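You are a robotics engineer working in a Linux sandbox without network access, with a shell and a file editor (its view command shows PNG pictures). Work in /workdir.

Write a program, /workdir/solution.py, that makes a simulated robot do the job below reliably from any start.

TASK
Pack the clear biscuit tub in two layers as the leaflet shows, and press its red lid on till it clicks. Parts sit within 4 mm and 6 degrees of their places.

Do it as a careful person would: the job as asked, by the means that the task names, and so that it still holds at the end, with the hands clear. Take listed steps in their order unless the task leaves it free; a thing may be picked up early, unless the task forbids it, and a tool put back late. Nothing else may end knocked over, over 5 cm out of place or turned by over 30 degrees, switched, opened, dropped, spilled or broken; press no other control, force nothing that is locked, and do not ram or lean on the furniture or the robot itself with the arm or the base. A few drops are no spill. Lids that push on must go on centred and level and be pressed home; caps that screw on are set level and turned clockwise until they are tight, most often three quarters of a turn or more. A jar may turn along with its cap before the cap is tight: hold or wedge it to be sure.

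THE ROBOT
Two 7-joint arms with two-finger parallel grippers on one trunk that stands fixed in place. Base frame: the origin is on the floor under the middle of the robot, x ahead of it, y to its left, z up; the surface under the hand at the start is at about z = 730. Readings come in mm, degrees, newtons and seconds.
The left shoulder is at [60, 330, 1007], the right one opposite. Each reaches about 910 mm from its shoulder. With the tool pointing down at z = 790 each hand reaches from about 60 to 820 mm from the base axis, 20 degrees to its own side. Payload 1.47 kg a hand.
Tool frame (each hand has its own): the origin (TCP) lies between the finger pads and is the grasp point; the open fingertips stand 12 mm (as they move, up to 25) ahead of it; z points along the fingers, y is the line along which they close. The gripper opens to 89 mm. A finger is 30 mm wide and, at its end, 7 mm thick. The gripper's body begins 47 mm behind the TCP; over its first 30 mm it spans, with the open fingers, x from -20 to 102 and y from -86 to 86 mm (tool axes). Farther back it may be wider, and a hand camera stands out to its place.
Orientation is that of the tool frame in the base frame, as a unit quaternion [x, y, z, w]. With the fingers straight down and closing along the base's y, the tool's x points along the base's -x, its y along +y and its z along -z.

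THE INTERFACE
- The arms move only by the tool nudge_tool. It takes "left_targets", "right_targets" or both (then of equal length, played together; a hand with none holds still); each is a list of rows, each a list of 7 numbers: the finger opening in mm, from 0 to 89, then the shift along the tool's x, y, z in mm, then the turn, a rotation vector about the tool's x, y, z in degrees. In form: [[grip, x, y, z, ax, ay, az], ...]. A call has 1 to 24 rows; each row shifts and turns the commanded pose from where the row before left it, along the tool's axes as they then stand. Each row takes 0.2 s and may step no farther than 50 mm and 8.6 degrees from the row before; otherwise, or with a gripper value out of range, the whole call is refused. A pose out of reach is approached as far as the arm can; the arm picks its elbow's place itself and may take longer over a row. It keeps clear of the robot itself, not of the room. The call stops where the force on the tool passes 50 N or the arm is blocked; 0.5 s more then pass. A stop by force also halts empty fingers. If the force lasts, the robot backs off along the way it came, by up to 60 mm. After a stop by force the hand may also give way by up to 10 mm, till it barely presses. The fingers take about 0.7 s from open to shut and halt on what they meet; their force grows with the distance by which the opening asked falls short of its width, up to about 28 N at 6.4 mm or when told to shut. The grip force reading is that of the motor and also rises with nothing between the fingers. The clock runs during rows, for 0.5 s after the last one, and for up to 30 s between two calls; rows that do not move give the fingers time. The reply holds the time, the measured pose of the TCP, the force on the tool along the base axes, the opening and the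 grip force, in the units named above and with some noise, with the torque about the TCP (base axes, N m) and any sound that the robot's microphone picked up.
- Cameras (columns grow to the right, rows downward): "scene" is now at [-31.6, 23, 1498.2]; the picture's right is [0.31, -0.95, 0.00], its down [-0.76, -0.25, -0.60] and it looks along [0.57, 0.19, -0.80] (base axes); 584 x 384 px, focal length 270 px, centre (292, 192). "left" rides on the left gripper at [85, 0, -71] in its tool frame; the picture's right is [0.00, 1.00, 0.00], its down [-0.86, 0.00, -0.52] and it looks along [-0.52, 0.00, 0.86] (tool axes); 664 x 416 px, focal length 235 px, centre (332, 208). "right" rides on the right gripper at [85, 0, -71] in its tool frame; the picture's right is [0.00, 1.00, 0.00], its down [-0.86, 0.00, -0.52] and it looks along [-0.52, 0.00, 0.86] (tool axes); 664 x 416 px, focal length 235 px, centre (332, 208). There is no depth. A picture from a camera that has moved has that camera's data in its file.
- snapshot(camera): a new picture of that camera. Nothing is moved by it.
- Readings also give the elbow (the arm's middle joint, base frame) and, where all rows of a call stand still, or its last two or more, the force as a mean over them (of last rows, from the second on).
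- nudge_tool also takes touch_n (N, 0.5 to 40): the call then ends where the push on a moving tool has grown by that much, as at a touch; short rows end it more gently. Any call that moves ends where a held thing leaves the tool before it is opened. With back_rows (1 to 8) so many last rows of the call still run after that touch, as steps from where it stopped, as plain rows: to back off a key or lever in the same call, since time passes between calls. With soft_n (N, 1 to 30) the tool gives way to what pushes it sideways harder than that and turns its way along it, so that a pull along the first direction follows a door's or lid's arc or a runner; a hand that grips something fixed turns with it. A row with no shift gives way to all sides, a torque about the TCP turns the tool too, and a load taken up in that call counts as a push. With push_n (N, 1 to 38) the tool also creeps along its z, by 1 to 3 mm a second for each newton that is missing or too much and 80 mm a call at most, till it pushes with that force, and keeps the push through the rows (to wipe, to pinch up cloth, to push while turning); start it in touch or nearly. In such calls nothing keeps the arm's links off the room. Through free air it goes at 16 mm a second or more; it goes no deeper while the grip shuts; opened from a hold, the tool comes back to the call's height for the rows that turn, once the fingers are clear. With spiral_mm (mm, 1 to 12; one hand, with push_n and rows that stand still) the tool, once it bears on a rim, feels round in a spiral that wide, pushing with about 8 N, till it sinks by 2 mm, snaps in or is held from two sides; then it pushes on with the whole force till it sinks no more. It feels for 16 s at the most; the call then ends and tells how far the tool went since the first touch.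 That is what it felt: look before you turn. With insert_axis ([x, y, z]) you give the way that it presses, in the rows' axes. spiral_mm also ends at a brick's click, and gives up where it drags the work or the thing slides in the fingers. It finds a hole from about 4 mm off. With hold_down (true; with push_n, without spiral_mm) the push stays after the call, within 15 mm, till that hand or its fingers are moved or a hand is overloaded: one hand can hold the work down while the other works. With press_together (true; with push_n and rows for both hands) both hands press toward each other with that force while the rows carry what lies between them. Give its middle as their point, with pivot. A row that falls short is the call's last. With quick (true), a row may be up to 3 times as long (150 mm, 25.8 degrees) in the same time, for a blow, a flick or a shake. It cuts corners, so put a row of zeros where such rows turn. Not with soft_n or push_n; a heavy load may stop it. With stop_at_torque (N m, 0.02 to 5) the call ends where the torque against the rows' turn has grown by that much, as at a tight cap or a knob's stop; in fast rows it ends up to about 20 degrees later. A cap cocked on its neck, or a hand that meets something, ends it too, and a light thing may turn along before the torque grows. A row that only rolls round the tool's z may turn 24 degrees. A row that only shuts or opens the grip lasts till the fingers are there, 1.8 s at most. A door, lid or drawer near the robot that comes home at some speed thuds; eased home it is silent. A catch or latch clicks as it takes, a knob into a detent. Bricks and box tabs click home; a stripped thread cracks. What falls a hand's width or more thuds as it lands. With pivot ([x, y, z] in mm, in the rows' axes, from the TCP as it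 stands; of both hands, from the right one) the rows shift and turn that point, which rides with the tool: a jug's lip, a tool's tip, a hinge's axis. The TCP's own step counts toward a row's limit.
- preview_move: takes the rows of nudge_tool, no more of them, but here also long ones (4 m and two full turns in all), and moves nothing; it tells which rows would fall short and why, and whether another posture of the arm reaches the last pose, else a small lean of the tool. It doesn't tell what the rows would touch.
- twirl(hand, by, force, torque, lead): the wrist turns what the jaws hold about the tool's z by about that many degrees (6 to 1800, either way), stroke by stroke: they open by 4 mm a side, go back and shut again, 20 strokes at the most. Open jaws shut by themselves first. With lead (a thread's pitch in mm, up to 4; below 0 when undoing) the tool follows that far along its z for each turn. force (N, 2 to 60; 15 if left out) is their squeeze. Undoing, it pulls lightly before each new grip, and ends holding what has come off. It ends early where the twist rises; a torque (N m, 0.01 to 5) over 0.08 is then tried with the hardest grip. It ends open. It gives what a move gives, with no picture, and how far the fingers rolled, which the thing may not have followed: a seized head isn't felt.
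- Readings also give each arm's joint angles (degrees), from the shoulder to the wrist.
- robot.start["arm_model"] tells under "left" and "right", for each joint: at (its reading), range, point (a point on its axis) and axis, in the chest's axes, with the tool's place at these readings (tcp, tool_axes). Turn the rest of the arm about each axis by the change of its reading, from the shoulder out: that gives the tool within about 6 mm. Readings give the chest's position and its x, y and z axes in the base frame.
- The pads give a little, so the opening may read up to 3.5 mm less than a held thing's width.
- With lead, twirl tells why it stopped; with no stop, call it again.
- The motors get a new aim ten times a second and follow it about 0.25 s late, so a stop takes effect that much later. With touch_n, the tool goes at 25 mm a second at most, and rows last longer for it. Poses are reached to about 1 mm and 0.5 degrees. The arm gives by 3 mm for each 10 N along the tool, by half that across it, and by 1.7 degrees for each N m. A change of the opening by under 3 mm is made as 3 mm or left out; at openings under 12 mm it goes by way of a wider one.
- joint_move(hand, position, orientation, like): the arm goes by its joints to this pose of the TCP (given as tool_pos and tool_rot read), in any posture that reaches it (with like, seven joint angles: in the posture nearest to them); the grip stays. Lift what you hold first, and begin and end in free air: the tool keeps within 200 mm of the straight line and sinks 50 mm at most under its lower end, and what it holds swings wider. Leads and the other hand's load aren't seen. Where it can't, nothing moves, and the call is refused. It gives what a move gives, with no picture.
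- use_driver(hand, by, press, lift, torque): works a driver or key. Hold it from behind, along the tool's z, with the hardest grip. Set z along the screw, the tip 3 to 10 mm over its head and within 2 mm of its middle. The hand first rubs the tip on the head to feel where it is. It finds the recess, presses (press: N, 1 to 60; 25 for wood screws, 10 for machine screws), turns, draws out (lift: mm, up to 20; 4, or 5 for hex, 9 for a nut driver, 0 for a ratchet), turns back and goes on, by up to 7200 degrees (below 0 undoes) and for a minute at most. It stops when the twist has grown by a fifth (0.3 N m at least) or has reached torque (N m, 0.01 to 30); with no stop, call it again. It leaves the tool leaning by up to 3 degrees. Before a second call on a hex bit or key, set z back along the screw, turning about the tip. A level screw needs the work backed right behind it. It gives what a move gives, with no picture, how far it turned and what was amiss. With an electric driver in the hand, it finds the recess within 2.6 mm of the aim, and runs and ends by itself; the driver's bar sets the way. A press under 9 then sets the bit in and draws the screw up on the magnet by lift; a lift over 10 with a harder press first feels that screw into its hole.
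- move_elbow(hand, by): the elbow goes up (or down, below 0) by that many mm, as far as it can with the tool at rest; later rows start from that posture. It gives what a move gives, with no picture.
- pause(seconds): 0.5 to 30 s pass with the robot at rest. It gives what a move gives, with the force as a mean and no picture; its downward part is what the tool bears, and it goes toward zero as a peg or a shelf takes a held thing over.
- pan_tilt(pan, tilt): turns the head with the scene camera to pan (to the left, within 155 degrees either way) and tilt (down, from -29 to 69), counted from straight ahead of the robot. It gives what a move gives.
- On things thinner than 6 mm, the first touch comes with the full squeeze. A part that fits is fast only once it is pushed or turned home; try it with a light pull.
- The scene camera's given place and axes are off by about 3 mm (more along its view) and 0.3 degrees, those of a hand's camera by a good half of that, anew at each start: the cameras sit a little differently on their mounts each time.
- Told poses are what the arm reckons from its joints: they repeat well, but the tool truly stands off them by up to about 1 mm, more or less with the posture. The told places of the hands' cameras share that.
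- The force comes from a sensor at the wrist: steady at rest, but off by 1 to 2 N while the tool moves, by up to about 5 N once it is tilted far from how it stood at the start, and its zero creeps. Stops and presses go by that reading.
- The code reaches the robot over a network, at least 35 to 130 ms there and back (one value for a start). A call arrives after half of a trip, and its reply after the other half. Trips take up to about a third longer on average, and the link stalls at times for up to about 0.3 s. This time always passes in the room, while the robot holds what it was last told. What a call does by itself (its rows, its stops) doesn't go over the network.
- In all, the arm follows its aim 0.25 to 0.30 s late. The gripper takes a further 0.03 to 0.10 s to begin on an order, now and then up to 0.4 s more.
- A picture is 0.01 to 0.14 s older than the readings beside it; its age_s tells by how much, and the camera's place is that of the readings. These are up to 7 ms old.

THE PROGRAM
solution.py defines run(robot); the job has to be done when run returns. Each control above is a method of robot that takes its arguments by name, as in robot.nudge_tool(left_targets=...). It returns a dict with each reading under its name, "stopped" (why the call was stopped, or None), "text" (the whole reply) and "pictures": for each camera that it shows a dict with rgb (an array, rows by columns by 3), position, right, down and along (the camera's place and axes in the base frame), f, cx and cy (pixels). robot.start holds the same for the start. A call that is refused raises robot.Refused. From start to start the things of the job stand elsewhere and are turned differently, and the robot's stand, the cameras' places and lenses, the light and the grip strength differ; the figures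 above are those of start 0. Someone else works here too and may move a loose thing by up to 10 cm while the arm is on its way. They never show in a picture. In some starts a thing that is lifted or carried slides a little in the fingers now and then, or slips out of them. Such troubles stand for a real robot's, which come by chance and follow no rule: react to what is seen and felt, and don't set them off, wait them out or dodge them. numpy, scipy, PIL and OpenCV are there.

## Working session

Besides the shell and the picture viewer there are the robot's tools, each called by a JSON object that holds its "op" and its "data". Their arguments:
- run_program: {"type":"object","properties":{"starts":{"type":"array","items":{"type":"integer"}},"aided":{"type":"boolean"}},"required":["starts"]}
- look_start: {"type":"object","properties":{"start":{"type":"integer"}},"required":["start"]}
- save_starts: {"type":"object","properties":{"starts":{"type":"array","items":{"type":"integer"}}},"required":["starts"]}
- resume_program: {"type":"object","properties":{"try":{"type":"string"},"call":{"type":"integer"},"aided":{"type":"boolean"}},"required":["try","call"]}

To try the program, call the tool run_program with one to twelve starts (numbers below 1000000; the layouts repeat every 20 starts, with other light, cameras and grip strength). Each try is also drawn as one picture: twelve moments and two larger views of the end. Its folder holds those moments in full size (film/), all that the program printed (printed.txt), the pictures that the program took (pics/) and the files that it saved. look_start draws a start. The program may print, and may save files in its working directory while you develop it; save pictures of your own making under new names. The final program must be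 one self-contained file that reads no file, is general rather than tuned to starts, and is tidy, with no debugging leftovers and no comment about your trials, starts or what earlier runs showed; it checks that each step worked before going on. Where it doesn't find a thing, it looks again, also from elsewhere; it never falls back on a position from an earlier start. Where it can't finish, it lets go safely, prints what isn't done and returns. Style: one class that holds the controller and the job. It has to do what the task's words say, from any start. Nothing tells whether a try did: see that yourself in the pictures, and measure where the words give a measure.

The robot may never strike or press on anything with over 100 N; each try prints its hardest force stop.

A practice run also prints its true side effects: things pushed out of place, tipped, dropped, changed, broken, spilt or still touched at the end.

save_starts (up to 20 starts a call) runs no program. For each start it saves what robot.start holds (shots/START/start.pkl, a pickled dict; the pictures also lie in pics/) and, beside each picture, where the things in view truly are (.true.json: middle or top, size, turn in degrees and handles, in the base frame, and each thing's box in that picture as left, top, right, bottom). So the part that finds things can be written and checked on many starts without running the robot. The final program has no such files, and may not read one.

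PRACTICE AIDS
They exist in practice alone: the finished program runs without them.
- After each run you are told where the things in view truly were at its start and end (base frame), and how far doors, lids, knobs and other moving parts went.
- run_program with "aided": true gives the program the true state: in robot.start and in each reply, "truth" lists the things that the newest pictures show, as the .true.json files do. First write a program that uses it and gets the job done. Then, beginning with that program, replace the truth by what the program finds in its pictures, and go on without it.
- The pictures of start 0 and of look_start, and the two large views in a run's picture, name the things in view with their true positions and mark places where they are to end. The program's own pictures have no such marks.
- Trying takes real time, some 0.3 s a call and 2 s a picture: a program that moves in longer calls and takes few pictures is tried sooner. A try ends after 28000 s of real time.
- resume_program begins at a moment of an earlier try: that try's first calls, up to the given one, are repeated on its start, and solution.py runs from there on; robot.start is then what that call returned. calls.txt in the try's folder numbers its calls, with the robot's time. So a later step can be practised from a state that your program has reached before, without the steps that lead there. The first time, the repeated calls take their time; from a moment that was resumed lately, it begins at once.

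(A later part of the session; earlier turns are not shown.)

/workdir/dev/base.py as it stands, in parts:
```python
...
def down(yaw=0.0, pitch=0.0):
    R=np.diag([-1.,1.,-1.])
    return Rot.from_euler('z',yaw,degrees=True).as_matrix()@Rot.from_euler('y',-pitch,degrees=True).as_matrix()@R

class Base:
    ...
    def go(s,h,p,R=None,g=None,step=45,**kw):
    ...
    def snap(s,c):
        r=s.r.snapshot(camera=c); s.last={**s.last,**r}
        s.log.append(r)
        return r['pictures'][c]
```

View /tmp/a.png

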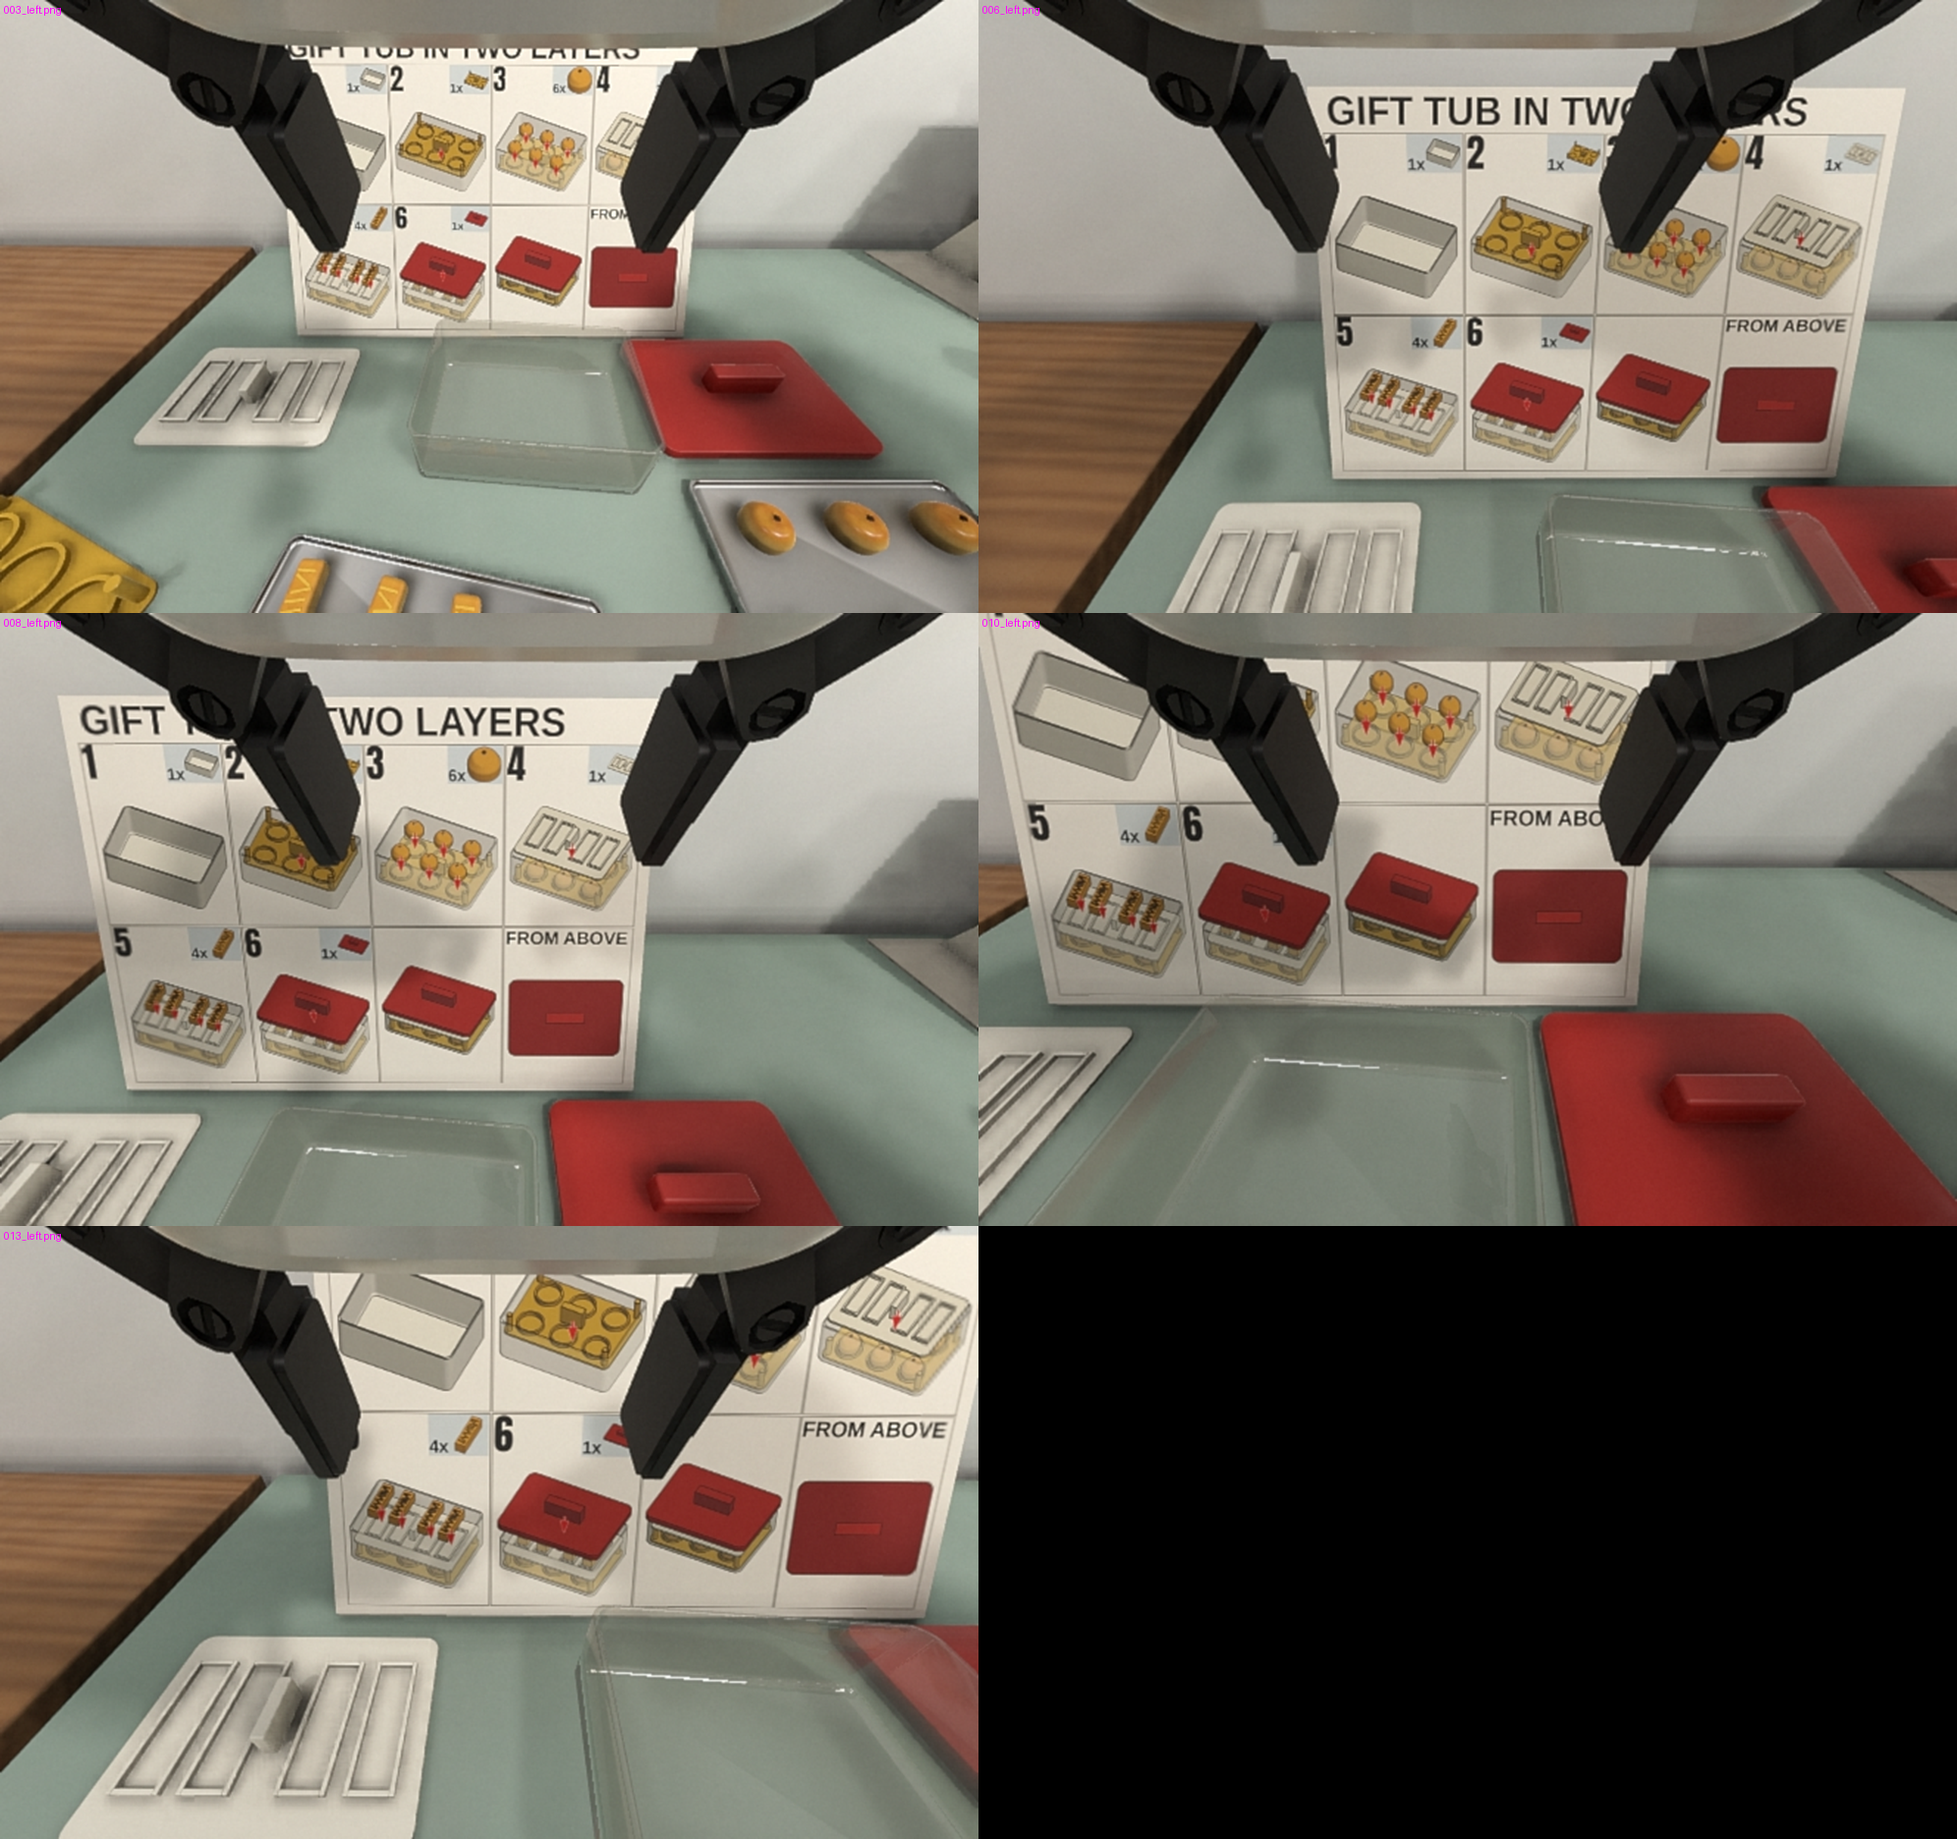

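View /tmp/b.png

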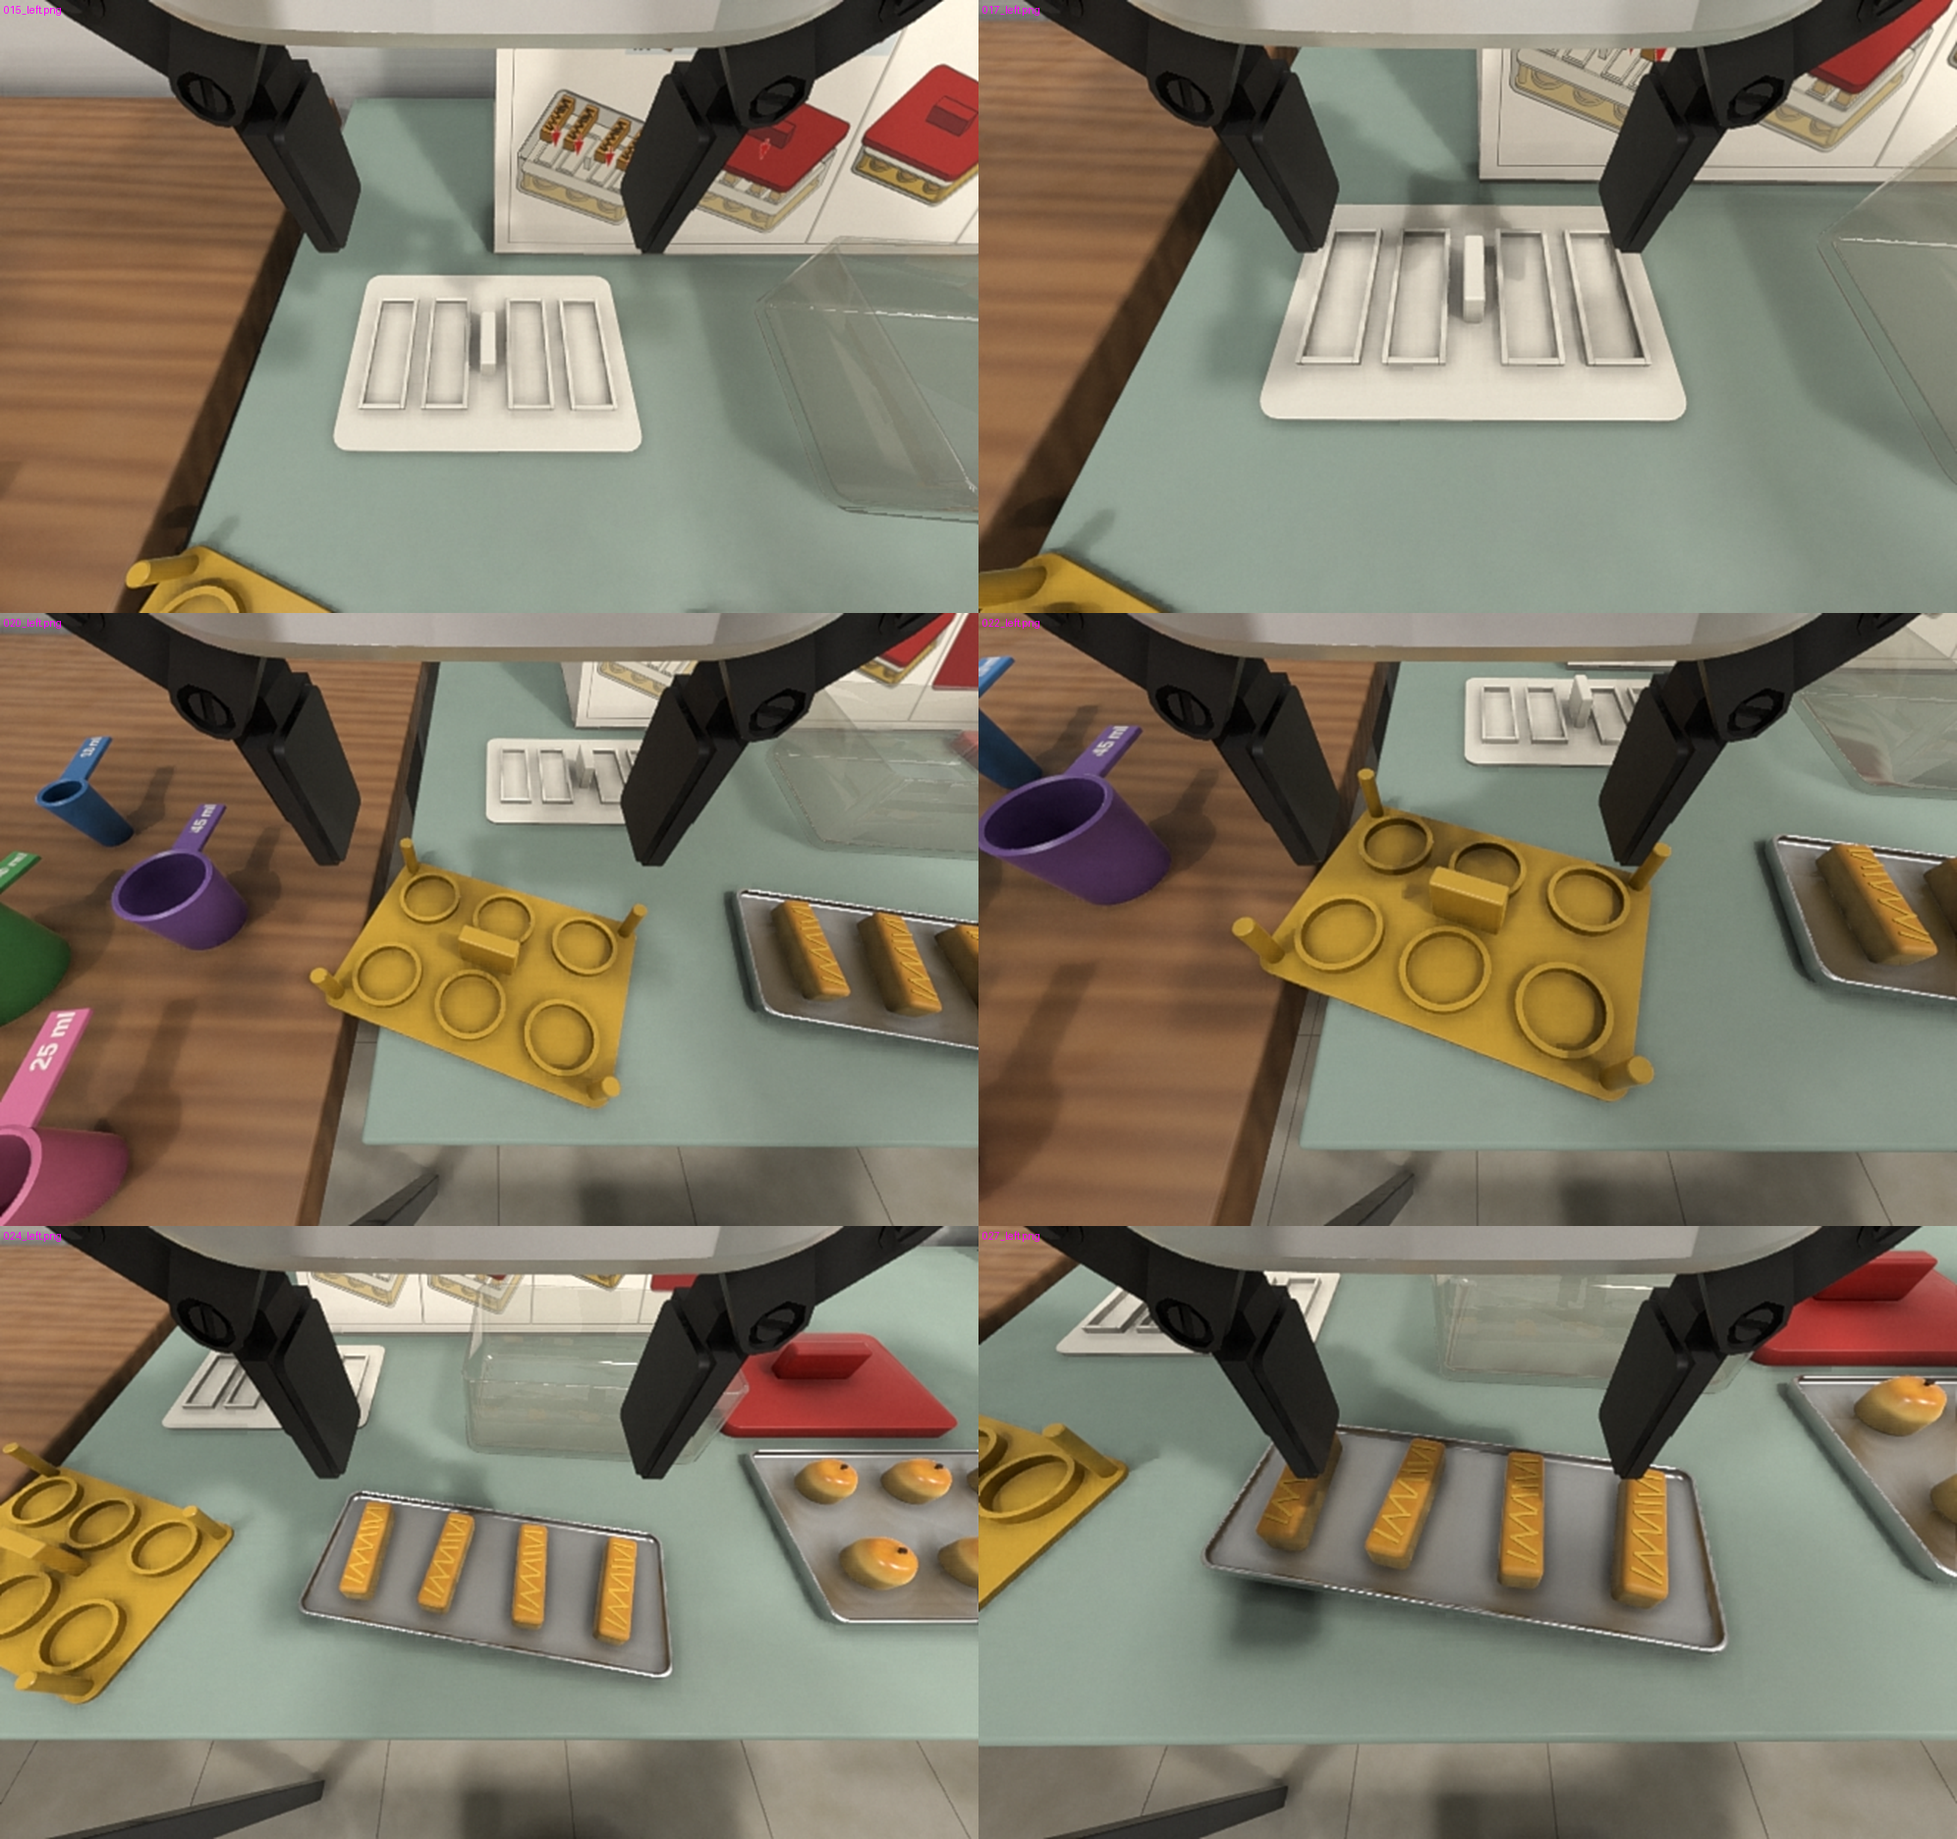

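View /tmp/c.png

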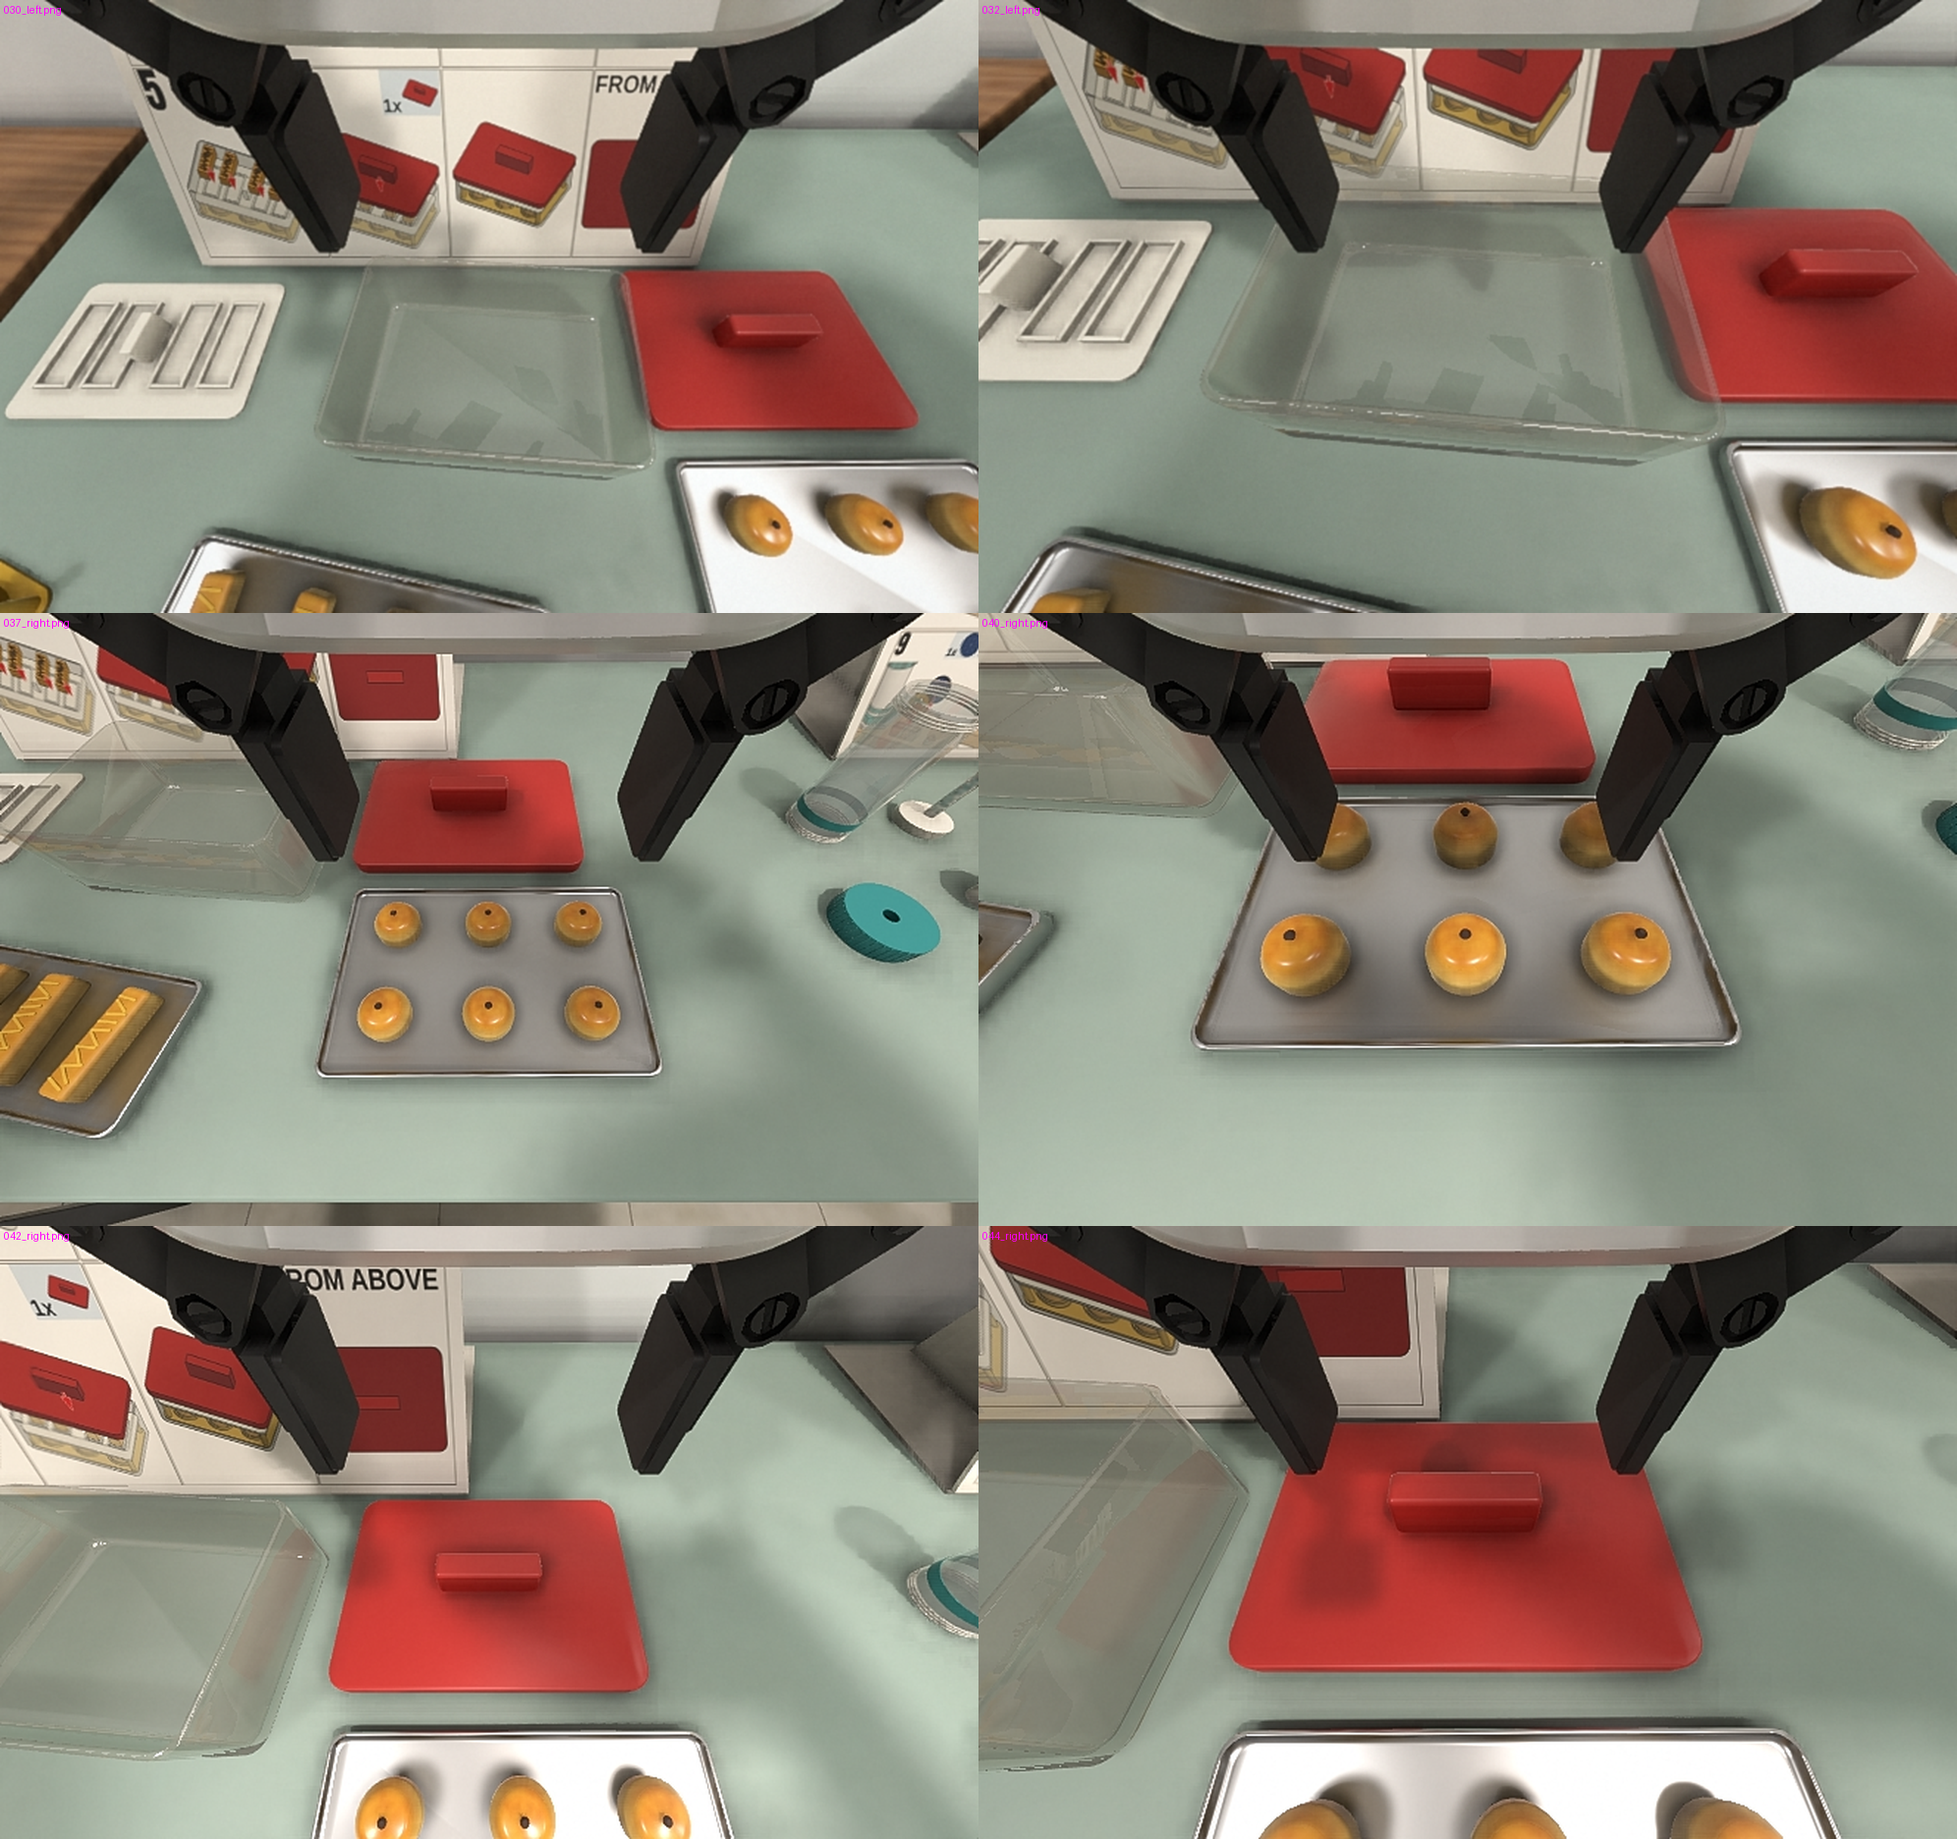

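```bash
cd /workdir; cat > dev/vis.py <<'E'
import numpy as np, cv2, json
from PIL import Image
def load(f):
    d=json.load(open(f.replace('.png','.json')))
    d={k:(np.array(v,float) if isinstance(v,list) else v) for k,v in d.items()}
    d['rgb']=np.array(Image.open(f).convert('RGB'))
    return d
def proj(c,P):
    d=np.asarray(P,float)-c['position']
    z=d@c['along']
    return np.stack([c['cx']+c['f']*(d@c['right'])/z,c['cy']+c['f']*(d@c['down'])/z],-1)
def ray(c,uv):
    uv=np.asarray(uv,float)
    return c['along']+np.multiply.outer((uv[...,0]-c['cx'])/c['f'],c['right'])+np.multiply.outer((uv[...,1]-c['cy'])/c['f'],c['down'])
def ortho(c,centre,yaw,z,half=(95,70),s=5,grid=10):
    a=np.radians(yaw); e1=np.array([np.cos(a),np.sin(a),0]); e2=np.array([-np.sin(a),np.cos(a),0])
    u=np.arange(-half[0]*s,half[0]*s+1)/s; v=-np.arange(-half[1]*s,half[1]*s+1)/s
    P=np.array([centre[0],centre[1],z])+u[None,:,None]*e1+v[:,None,None]*e2
    uv=(proj(c,P)-0.5).astype(np.float32)
    im=cv2.remap(c['rgb'],uv[...,0],uv[...,1],cv2.INTER_CUBIC)
    if grid:
        for x in range(-(half[0]//grid)*grid,half[0]+1,grid):
            for y in range(-(half[1]//grid)*grid,half[1]+1,grid):
                cv2.circle(im,(int((x+half[0])*s),int((half[1]-y)*s)),2 if x*y==0 else 1,(255,0,255) if x*y==0 else (0,0,255),-1)
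    return im
E
cat > /tmp/o.py <<'E'
import sys; sys.path.insert(0,'dev')
from vis import *
d='runs/002_start0/pics/'
a=ortho(load(d+'022_left.png'),(490,411),70-180,737,s=4)
b=ortho(load(d+'020_left.png'),(490,411),70-180,737,s=4)
c=ortho(load(d+'017_left.png'),(660,334),-90,735,s=4)
e=ortho(load(d+'015_left.png'),(660,334),-90,735,s=4)
Image.fromarray(np.vstack([np.hstack([a,b]),np.hstack([c,e])])).save('/tmp/a.png')
E
python3 /tmp/o.py
cat dev/base.py > solution.py; cat >> solution.py <<'E'
def look(eye,target,up=(0,0,1)):
    # tool pose that puts the hand camera at eye looking at target
    al=np.array(target,float)-eye; al/=np.linalg.norm(al)
    dn=np.array(up,float)-al*(al@up); dn/=np.linalg.norm(dn)
    rt=np.cross(dn,al)
    C=np.array([[0,1,0],[-0.8558,0,-0.5174],[-0.5174,0,0.8558]]).T
    R=np.array([rt,dn,al]).T@np.linalg.inv(C)
    R=Rot.from_matrix(R).as_matrix()
    return np.array(eye,float)-R@[85,0,-71],R
def run(robot):
    b=Base(robot)
    b.go('left',[450,100,950],down(90))
    p,R=look(np.array([450,-130,985.]),[450,100,985])
    print(p,R)
    b.go('right',[450,-200,1000],down(90))
    b.go('right',p,R)
    for g in (89,60,40,30,16,8,0):
        b.go('left',[450,100,950],down(90),g=g); b.go('left',[450,100,950],down(90)); b.snap('right'); b.snap('left')
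    b.go('left',[450,100,950],down(0),g=30); b.snap('right')
    b.go('left',[450,100,950],down(180),g=30); b.snap('right')
    pickle.dump(b.log,open('log.pkl','wb'))
E
```

```text
(no output)
```

View /tmp/a.png

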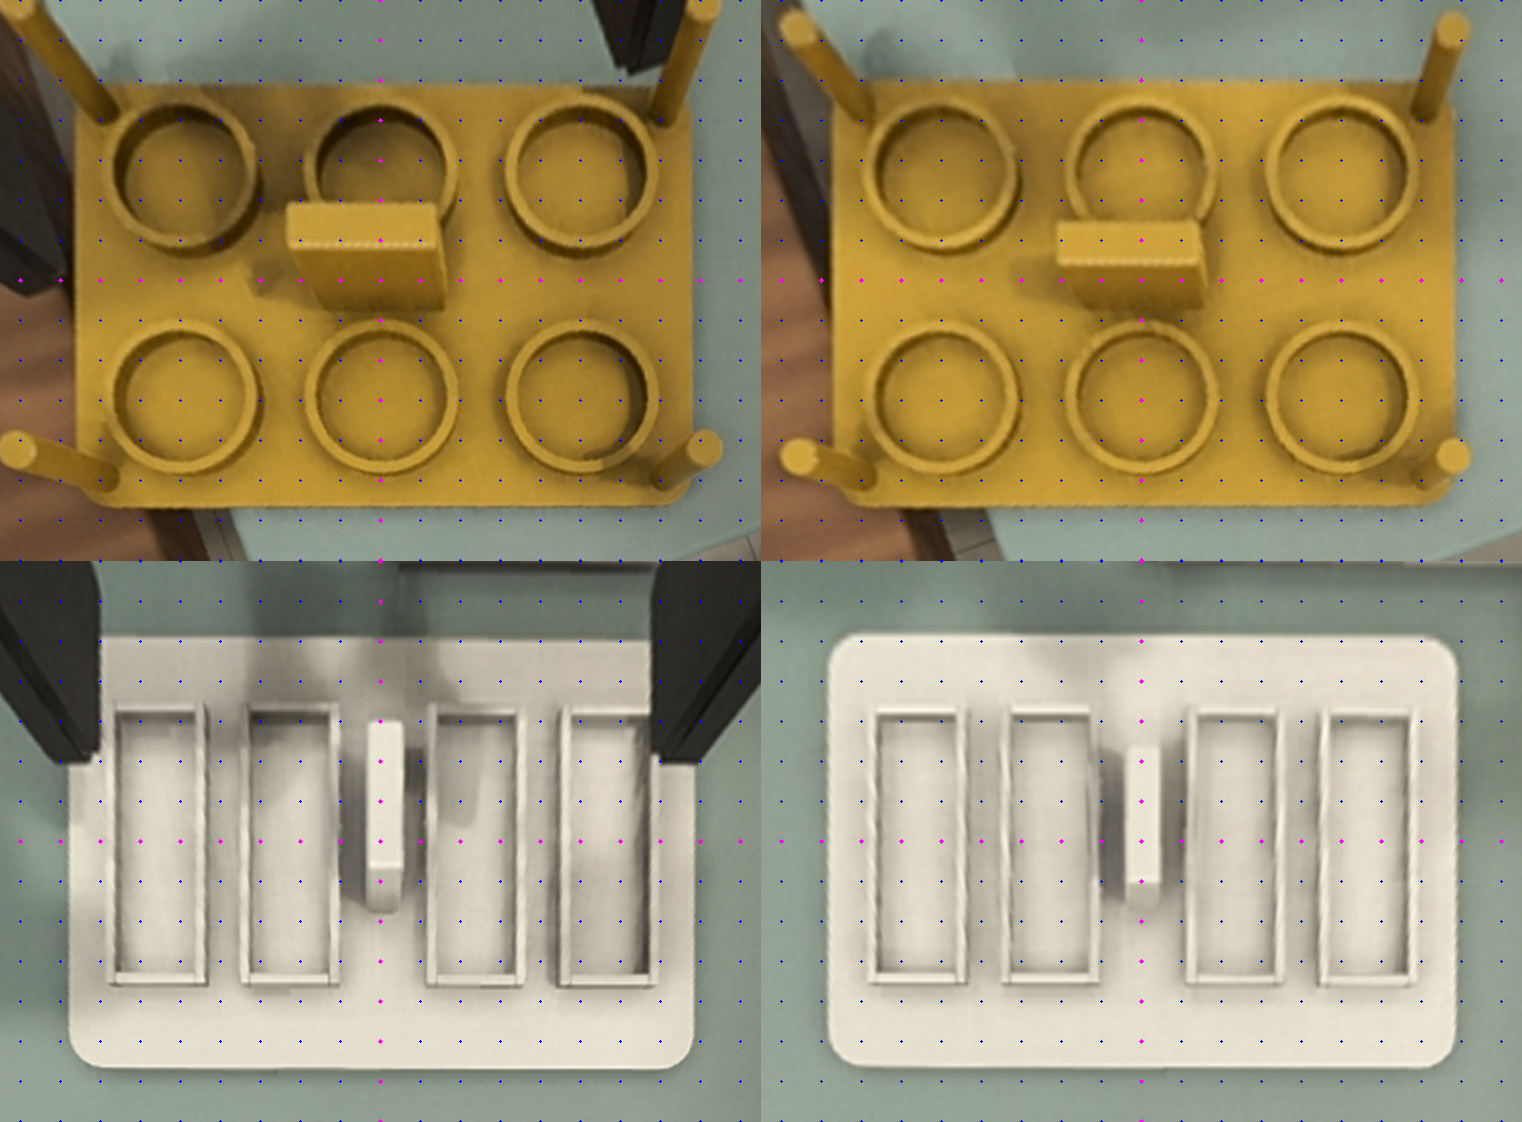

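{"op": "run_program", "data": {"starts": [0], "aided": true}}

```text
start 0: the program ran to its end; ended at 31 s after 35 calls; force stops 0; side effects: none; picture: runs/003_start0/film.png
truly, at the start (base frame, mm): biscuit tub middle [633.0, 88.0, 761.0], turned -94.0 degrees; well insert middle [490.0, 411.0, 744.0], turned 70.0 degrees; ribbed insert middle [660.0, 334.0, 741.0], turned -90.0 degrees; pineapple biscuit middle [545.0, -61.0, 745.0], turned 90.0 degrees; pineapple biscuit middle [546.0, -120.0, 745.0], turned 130.0 degrees; pineapple biscuit middle [546.0, -179.0, 745.0], turned 170.0 degrees; pineapple biscuit middle [487.0, -61.0, 745.0], turned -150.0 degrees; pineapple biscuit middle [487.0, -120.0, 745.0], turned -110.0 degrees; pineapple biscuit middle [487.0, -179.0, 745.0], turned -70.0 degrees; cheese stick middle [496.0, 229.0, 741.0], turned -95.0 degrees; cheese stick middle [488.0, 183.0, 741.0], turned -104.0 degrees; cheese stick middle [480.0, 136.0, 741.0], turned -97.0 degrees; cheese stick middle [472.0, 90.0, 741.0], turned -106.0 degrees; tub lid middle [660.0, -105.0, 747.0], turned -90.0 degrees; cheese stick sheet middle [484.0, 159.0, 734.0], turned -100.0 degrees; biscuit sheet middle [516.0, -120.0, 734.0], turned -90.0 degrees
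truly, at the end (base frame, mm): biscuit tub middle [633.0, 88.0, 761.0], turned -94.0 degrees; well insert middle [490.0, 411.0, 744.0], turned 70.0 degrees; ribbed insert middle [660.0, 334.0, 741.0], turned -90.0 degrees; pineapple biscuit middle [545.0, -61.0, 745.0], turned 90.0 degrees; pineapple biscuit middle [546.0, -120.0, 745.0], turned 130.0 degrees; pineapple biscuit middle [546.0, -179.0, 745.0], turned 170.0 degrees; pineapple biscuit middle [487.0, -61.0, 745.0], turned -150.0 degrees; pineapple biscuit middle [487.0, -120.0, 745.0], turned -110.0 degrees; pineapple biscuit middle [487.0, -179.0, 745.0], turned -70.0 degrees; cheese stick middle [496.0, 229.0, 741.0], turned -95.0 degrees; cheese stick middle [488.0, 183.0, 741.0], turned -104.0 degrees; cheese stick middle [480.0, 136.0, 741.0], turned -97.0 degrees; cheese stick middle [472.0, 90.0, 741.0], turned -106.0 degrees; tub lid middle [660.0, -105.0, 747.0], turned -90.0 degrees; cheese stick sheet middle [484.0, 159.0, 734.0], turned -100.0 degrees; biscuit sheet middle [516.0, -120.0, 734.0], turned -90.0 degrees
, -175.4] None
left t 8.0 to [450. 100. 950.] err [ 0.2 -0.2  0. ] [0.  0.2 0.1] F [0.0, 0.1, 0.0] open 88.8 0.1 J [62.9, -2.4, -32.0, 122.1, -1.4, 60.1, -58.3] None
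left t 8.9 to [450. 100. 950.] err [ 0.1 -0.4  0.1] [ 0.2 -0.4  0. ] F [-0.1, 0.1, -0.1] open 88.8 0.2 J [63.0, -2.7, -31.8, 122.4, -2.0, 59.6, -57.8] None
left t 10.7 to [450. 100. 950.] err [-0.4  1.   0.2] [-0.5  0.   0.2] F [-0.2, 0.2, -0.1] open 60.0 0.0 J [62.8, -2.9, -32.0, 122.6, -1.3, 59.5, -58.5] None
left t 11.6 to [450. 100. 950.] err [-0.1  0.1  0.1] [ 0.2  0.2 -0.3] F [-0.1, 0.2, 0.0] open 60.0 0.0 J [62.9, -2.3, -31.9, 121.9, -1.4, 60.3, -58.7] None
left t 12.8 to [450. 100. 950.] err [ 0.  -0.2  0.4] [ 0.3 -0.3  0.1] F [0.0, 0.0, 0.1] open 40.1 0.0 J [62.9, -2.6, -31.8, 122.3, -2.0, 59.8, -57.7] None
left t 13.7 to [450. 100. 950.] err [ 0.4 -0.2 -0.6] [-0.3  0.   0.1] F [-0.1, 0.2, 0.2] open 40.1 0.1 J [62.7, -2.5, -32.0, 122.5, -1.2, 59.6, -58.5] None
left t 15.6 to [450. 100. 950.] err [-0.3  0.2  0.1] [0.2 0.2 0.1] F [0.1, -0.1, -0.1] open 30.0 0.1 J [62.8, -2.3, -31.9, 122.0, -1.5, 60.2, -58.2] None
left t 16.5 to [450. 100. 950.] err [-0.3  0.2  0.2] [0.1 0.2 0.1] F [0.1, 0.0, -0.1] open 30.0 0.0 J [62.8, -2.3, -31.9, 122.0, -1.5, 60.2, -58.2] None
left t 17.8 to [450. 100. 950.] err [ 0.3 -0.8  0.3] [-0.3  0.  -0.1] F [0.0, 0.1, 0.2] open 16.1 0.0 J [62.7, -2.5, -31.9, 122.3, -1.2, 59.7, -58.6] None
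left t 18.7 to [450. 100. 950.] err [-0.3  0.  -0.7] [ 0.3 -0.3 -0.2] F [-0.1, 0.2, 0.0] open 16.1 0.1 J [62.8, -2.6, -31.7, 122.5, -2.0, 59.6, -57.9] None
left t 20.5 to [450. 100. 950.] err [0.8 0.5 0.2] [ 0.1  0.2 -0.2] F [0.1, 0.0, 0.0] open 7.9 0.0 J [62.7, -2.2, -31.9, 121.9, -1.4, 60.2, -58.6] None
left t 21.4 to [450. 100. 950.] err [-0.3 -0.1  0.4] [-0.3  0.  -0.2] F [0.0, 0.0, -0.1] open 7.9 0.1 J [62.7, -2.7, -31.8, 122.5, -1.3, 59.7, -58.6] None
left t 22.8 to [450. 100. 950.] err [-0.4 -0.2 -0.8] [0.2 0.2 0.3] F [0.0, 0.0, 0.1] open 0.0 22.8 J [62.7, -2.3, -31.7, 122.2, -1.4, 60.0, -57.9] None
left t 23.7 to [450. 100. 950.] err [0.7 0.1 0.4] [-0.2 -0.5 -0.1] F [-0.1, 0.1, -0.1] open 0.0 22.6 J [62.6, -2.9, -31.7, 122.7, -1.8, 59.3, -58.2] None
left t 27.1 to [450. 100. 950.] err [-0.5 -0.1  0.1] [-0.1  0.2 -0.1] F [-0.2, 0.0, -0.3] open 30.0 0.1 J [61.7, -2.5, -30.8, 122.2, -1.3, 60.1, -148.6] None
left t 30.7 to [450. 100. 950.] err [-0.3 -0.4 -0.1] [  0.5  -0.1 100. ] F [-0.1, 0.2, -0.3] open 30.0 0.1 J [156.4, -106.4, -48.3, 114.1, -89.4, 134.6, -175.3] None
```

```bash
cd /workdir; head -8 runs/003_start0/printed.txt; ls runs/003_start0/pics/*png; cat > /tmp/o.py <<'E'
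import sys,pickle; sys.path.insert(0,'dev')
from vis import *
from scipy.spatial.transform import Rotation as Rot
L=pickle.load(open('runs/003_start0/log.pkl','rb'))
ims=[]
def plane(r,e1,off,ur=(-90,90),s=4):
    c=r['pictures']['right']; c={k:(np.array(v,float) if isinstance(v,list) else v) for k,v in c.items()}
    p=np.array(r['left_tool_pos']);R=Rot.from_quat(r['left_tool_rot']).as_matrix()
    u=np.arange(ur[0]*s,ur[1]*s+1)/s; v=np.arange(-100*s,35*s+1)/s
    P=p+R@off+u[None,:,None]*(R@e1)+v[:,None,None]*R[:,2]
    uv=(proj(c,P)-0.5).astype(np.float32)
    im=cv2.remap(c['rgb'],uv[...,0],uv[...,1],cv2.INTER_CUBIC)
    im=(255*(im/255.)**0.6).astype(np.uint8)
    for x in range(ur[0],ur[1]+1,10):
        for y in range(-100,36,10):
            cv2.circle(im,(int((x-ur[0])*s),int((y+100)*s)),2 if x*y==0 else 1,(255,0,255) if x*y==0 else (0,0,255),-1)
    return im
R=[r for r in L if 'right' in r['pictures']]
print(len(R),R[0].keys())
for i in (0,2,4): ims.append(plane(R[i],np.array([0,1.,0]),np.array([-10,0,0.])))
ims.append(plane(R[7],np.array([1.,0,0]),np.array([0,-20,0.]),(-50,130)))
Image.fromarray(np.vstack([np.hstack(ims[:2]),np.hstack(ims[2:])])).save('/tmp/a.png')
E
python3 /tmp/o.py
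```

```text
left t 3.1 to [450. 100. 950.] err [ 0.4  0.  -0.1] [0.1 0.2 0.2] F [-0.5, 0.1, -0.3] open 88.8 0.0 J [62.9, -2.3, -32.0, 122.0, -1.4, 60.2, -58.2] None
[ 450.          -25.26424814 1021.00586456] [[ 0.00000000e+00 -1.00000000e+00 -2.77555756e-16]
 [-5.17375063e-01 -2.22044605e-16  8.55758753e-01]
 [-8.55758753e-01  1.66533454e-16 -5.17375063e-01]]
right t 6.2 to [ 450. -200. 1000.] err [-1.9  7.9  9.2] [  0.2  -0.2 -12.5] F [0.0, 0.1, 0.2] open 88.8 0.0 J [155.2, -108.0, -32.7, 114.2, -85.2, 148.7, -175.4] None
right t 7.1 to [ 450.   -25.3 1021. ] err [  -2.1 -158.2  -11.6] [-55.4   6.3 -10.8] F [0.0, 0.1, 0.3] open 88.8 0.1 J [164.0, -113.6, -23.6, 114.7, -91.3, 155.2, -175.4] None
left t 8.0 to [450. 100. 950.] err [ 0.2 -0.2  0. ] [0.  0.2 0.1] F [0.0, 0.1, 0.0] open 88.8 0.1 J [62.9, -2.4, -32.0, 122.1, -1.4, 60.1, -58.3] None
left t 8.9 to [450. 100. 950.] err [ 0.1 -0.4  0.1] [ 0.2 -0.4  0. ] F [-0.1, 0.1, -0.1] open 88.8 0.2 J [63.0, -2.7, -31.8, 122.4, -2.0, 59.6, -57.8] None
runs/003_start0/pics/000_left.png
runs/003_start0/pics/000_right.png
runs/003_start0/pics/000_scene.png
runs/003_start0/pics/007_right.png
runs/003_start0/pics/008_left.png
runs/003_start0/pics/012_right.png
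runs/003_start0/pics/013_left.png
runs/003_start0/pics/016_right.png
runs/003_start0/pics/017_left.png
runs/003_start0/pics/020_right.png
runs/003_start0/pics/022_left.png
runs/003_start0/pics/025_right.png
runs/003_start0/pics/026_left.png
runs/003_start0/pics/029_right.png
runs/003_start0/pics/030_left.png
runs/003_start0/pics/034_right.png
runs/003_start0/pics/035_left.png
runs/003_start0/pics/038_right.png
runs/003_start0/pics/040_right.png
9 dict_keys(['stopped', 'text', 'taken', 'truth', 'pictures'])Traceback (most recent call last):
  File "/tmp/o.py", line 20, in <module>
    for i in (0,2,4): ims.append(plane(R[i],np.array([0,1.,0]),np.array([-10,0,0.])))
                                 ~~~~~^^^^^^^^^^^^^^^^^^^^^^^^^^^^^^^^^^^^^^^^^^^^^^
  File "/tmp/o.py", line 8, in plane
    p=np.array(r['left_tool_pos']);R=Rot.from_quat(r['left_tool_rot']).as_matrix()
               ~^^^^^^^^^^^^^^^^^
KeyError: 'left_tool_pos'
```

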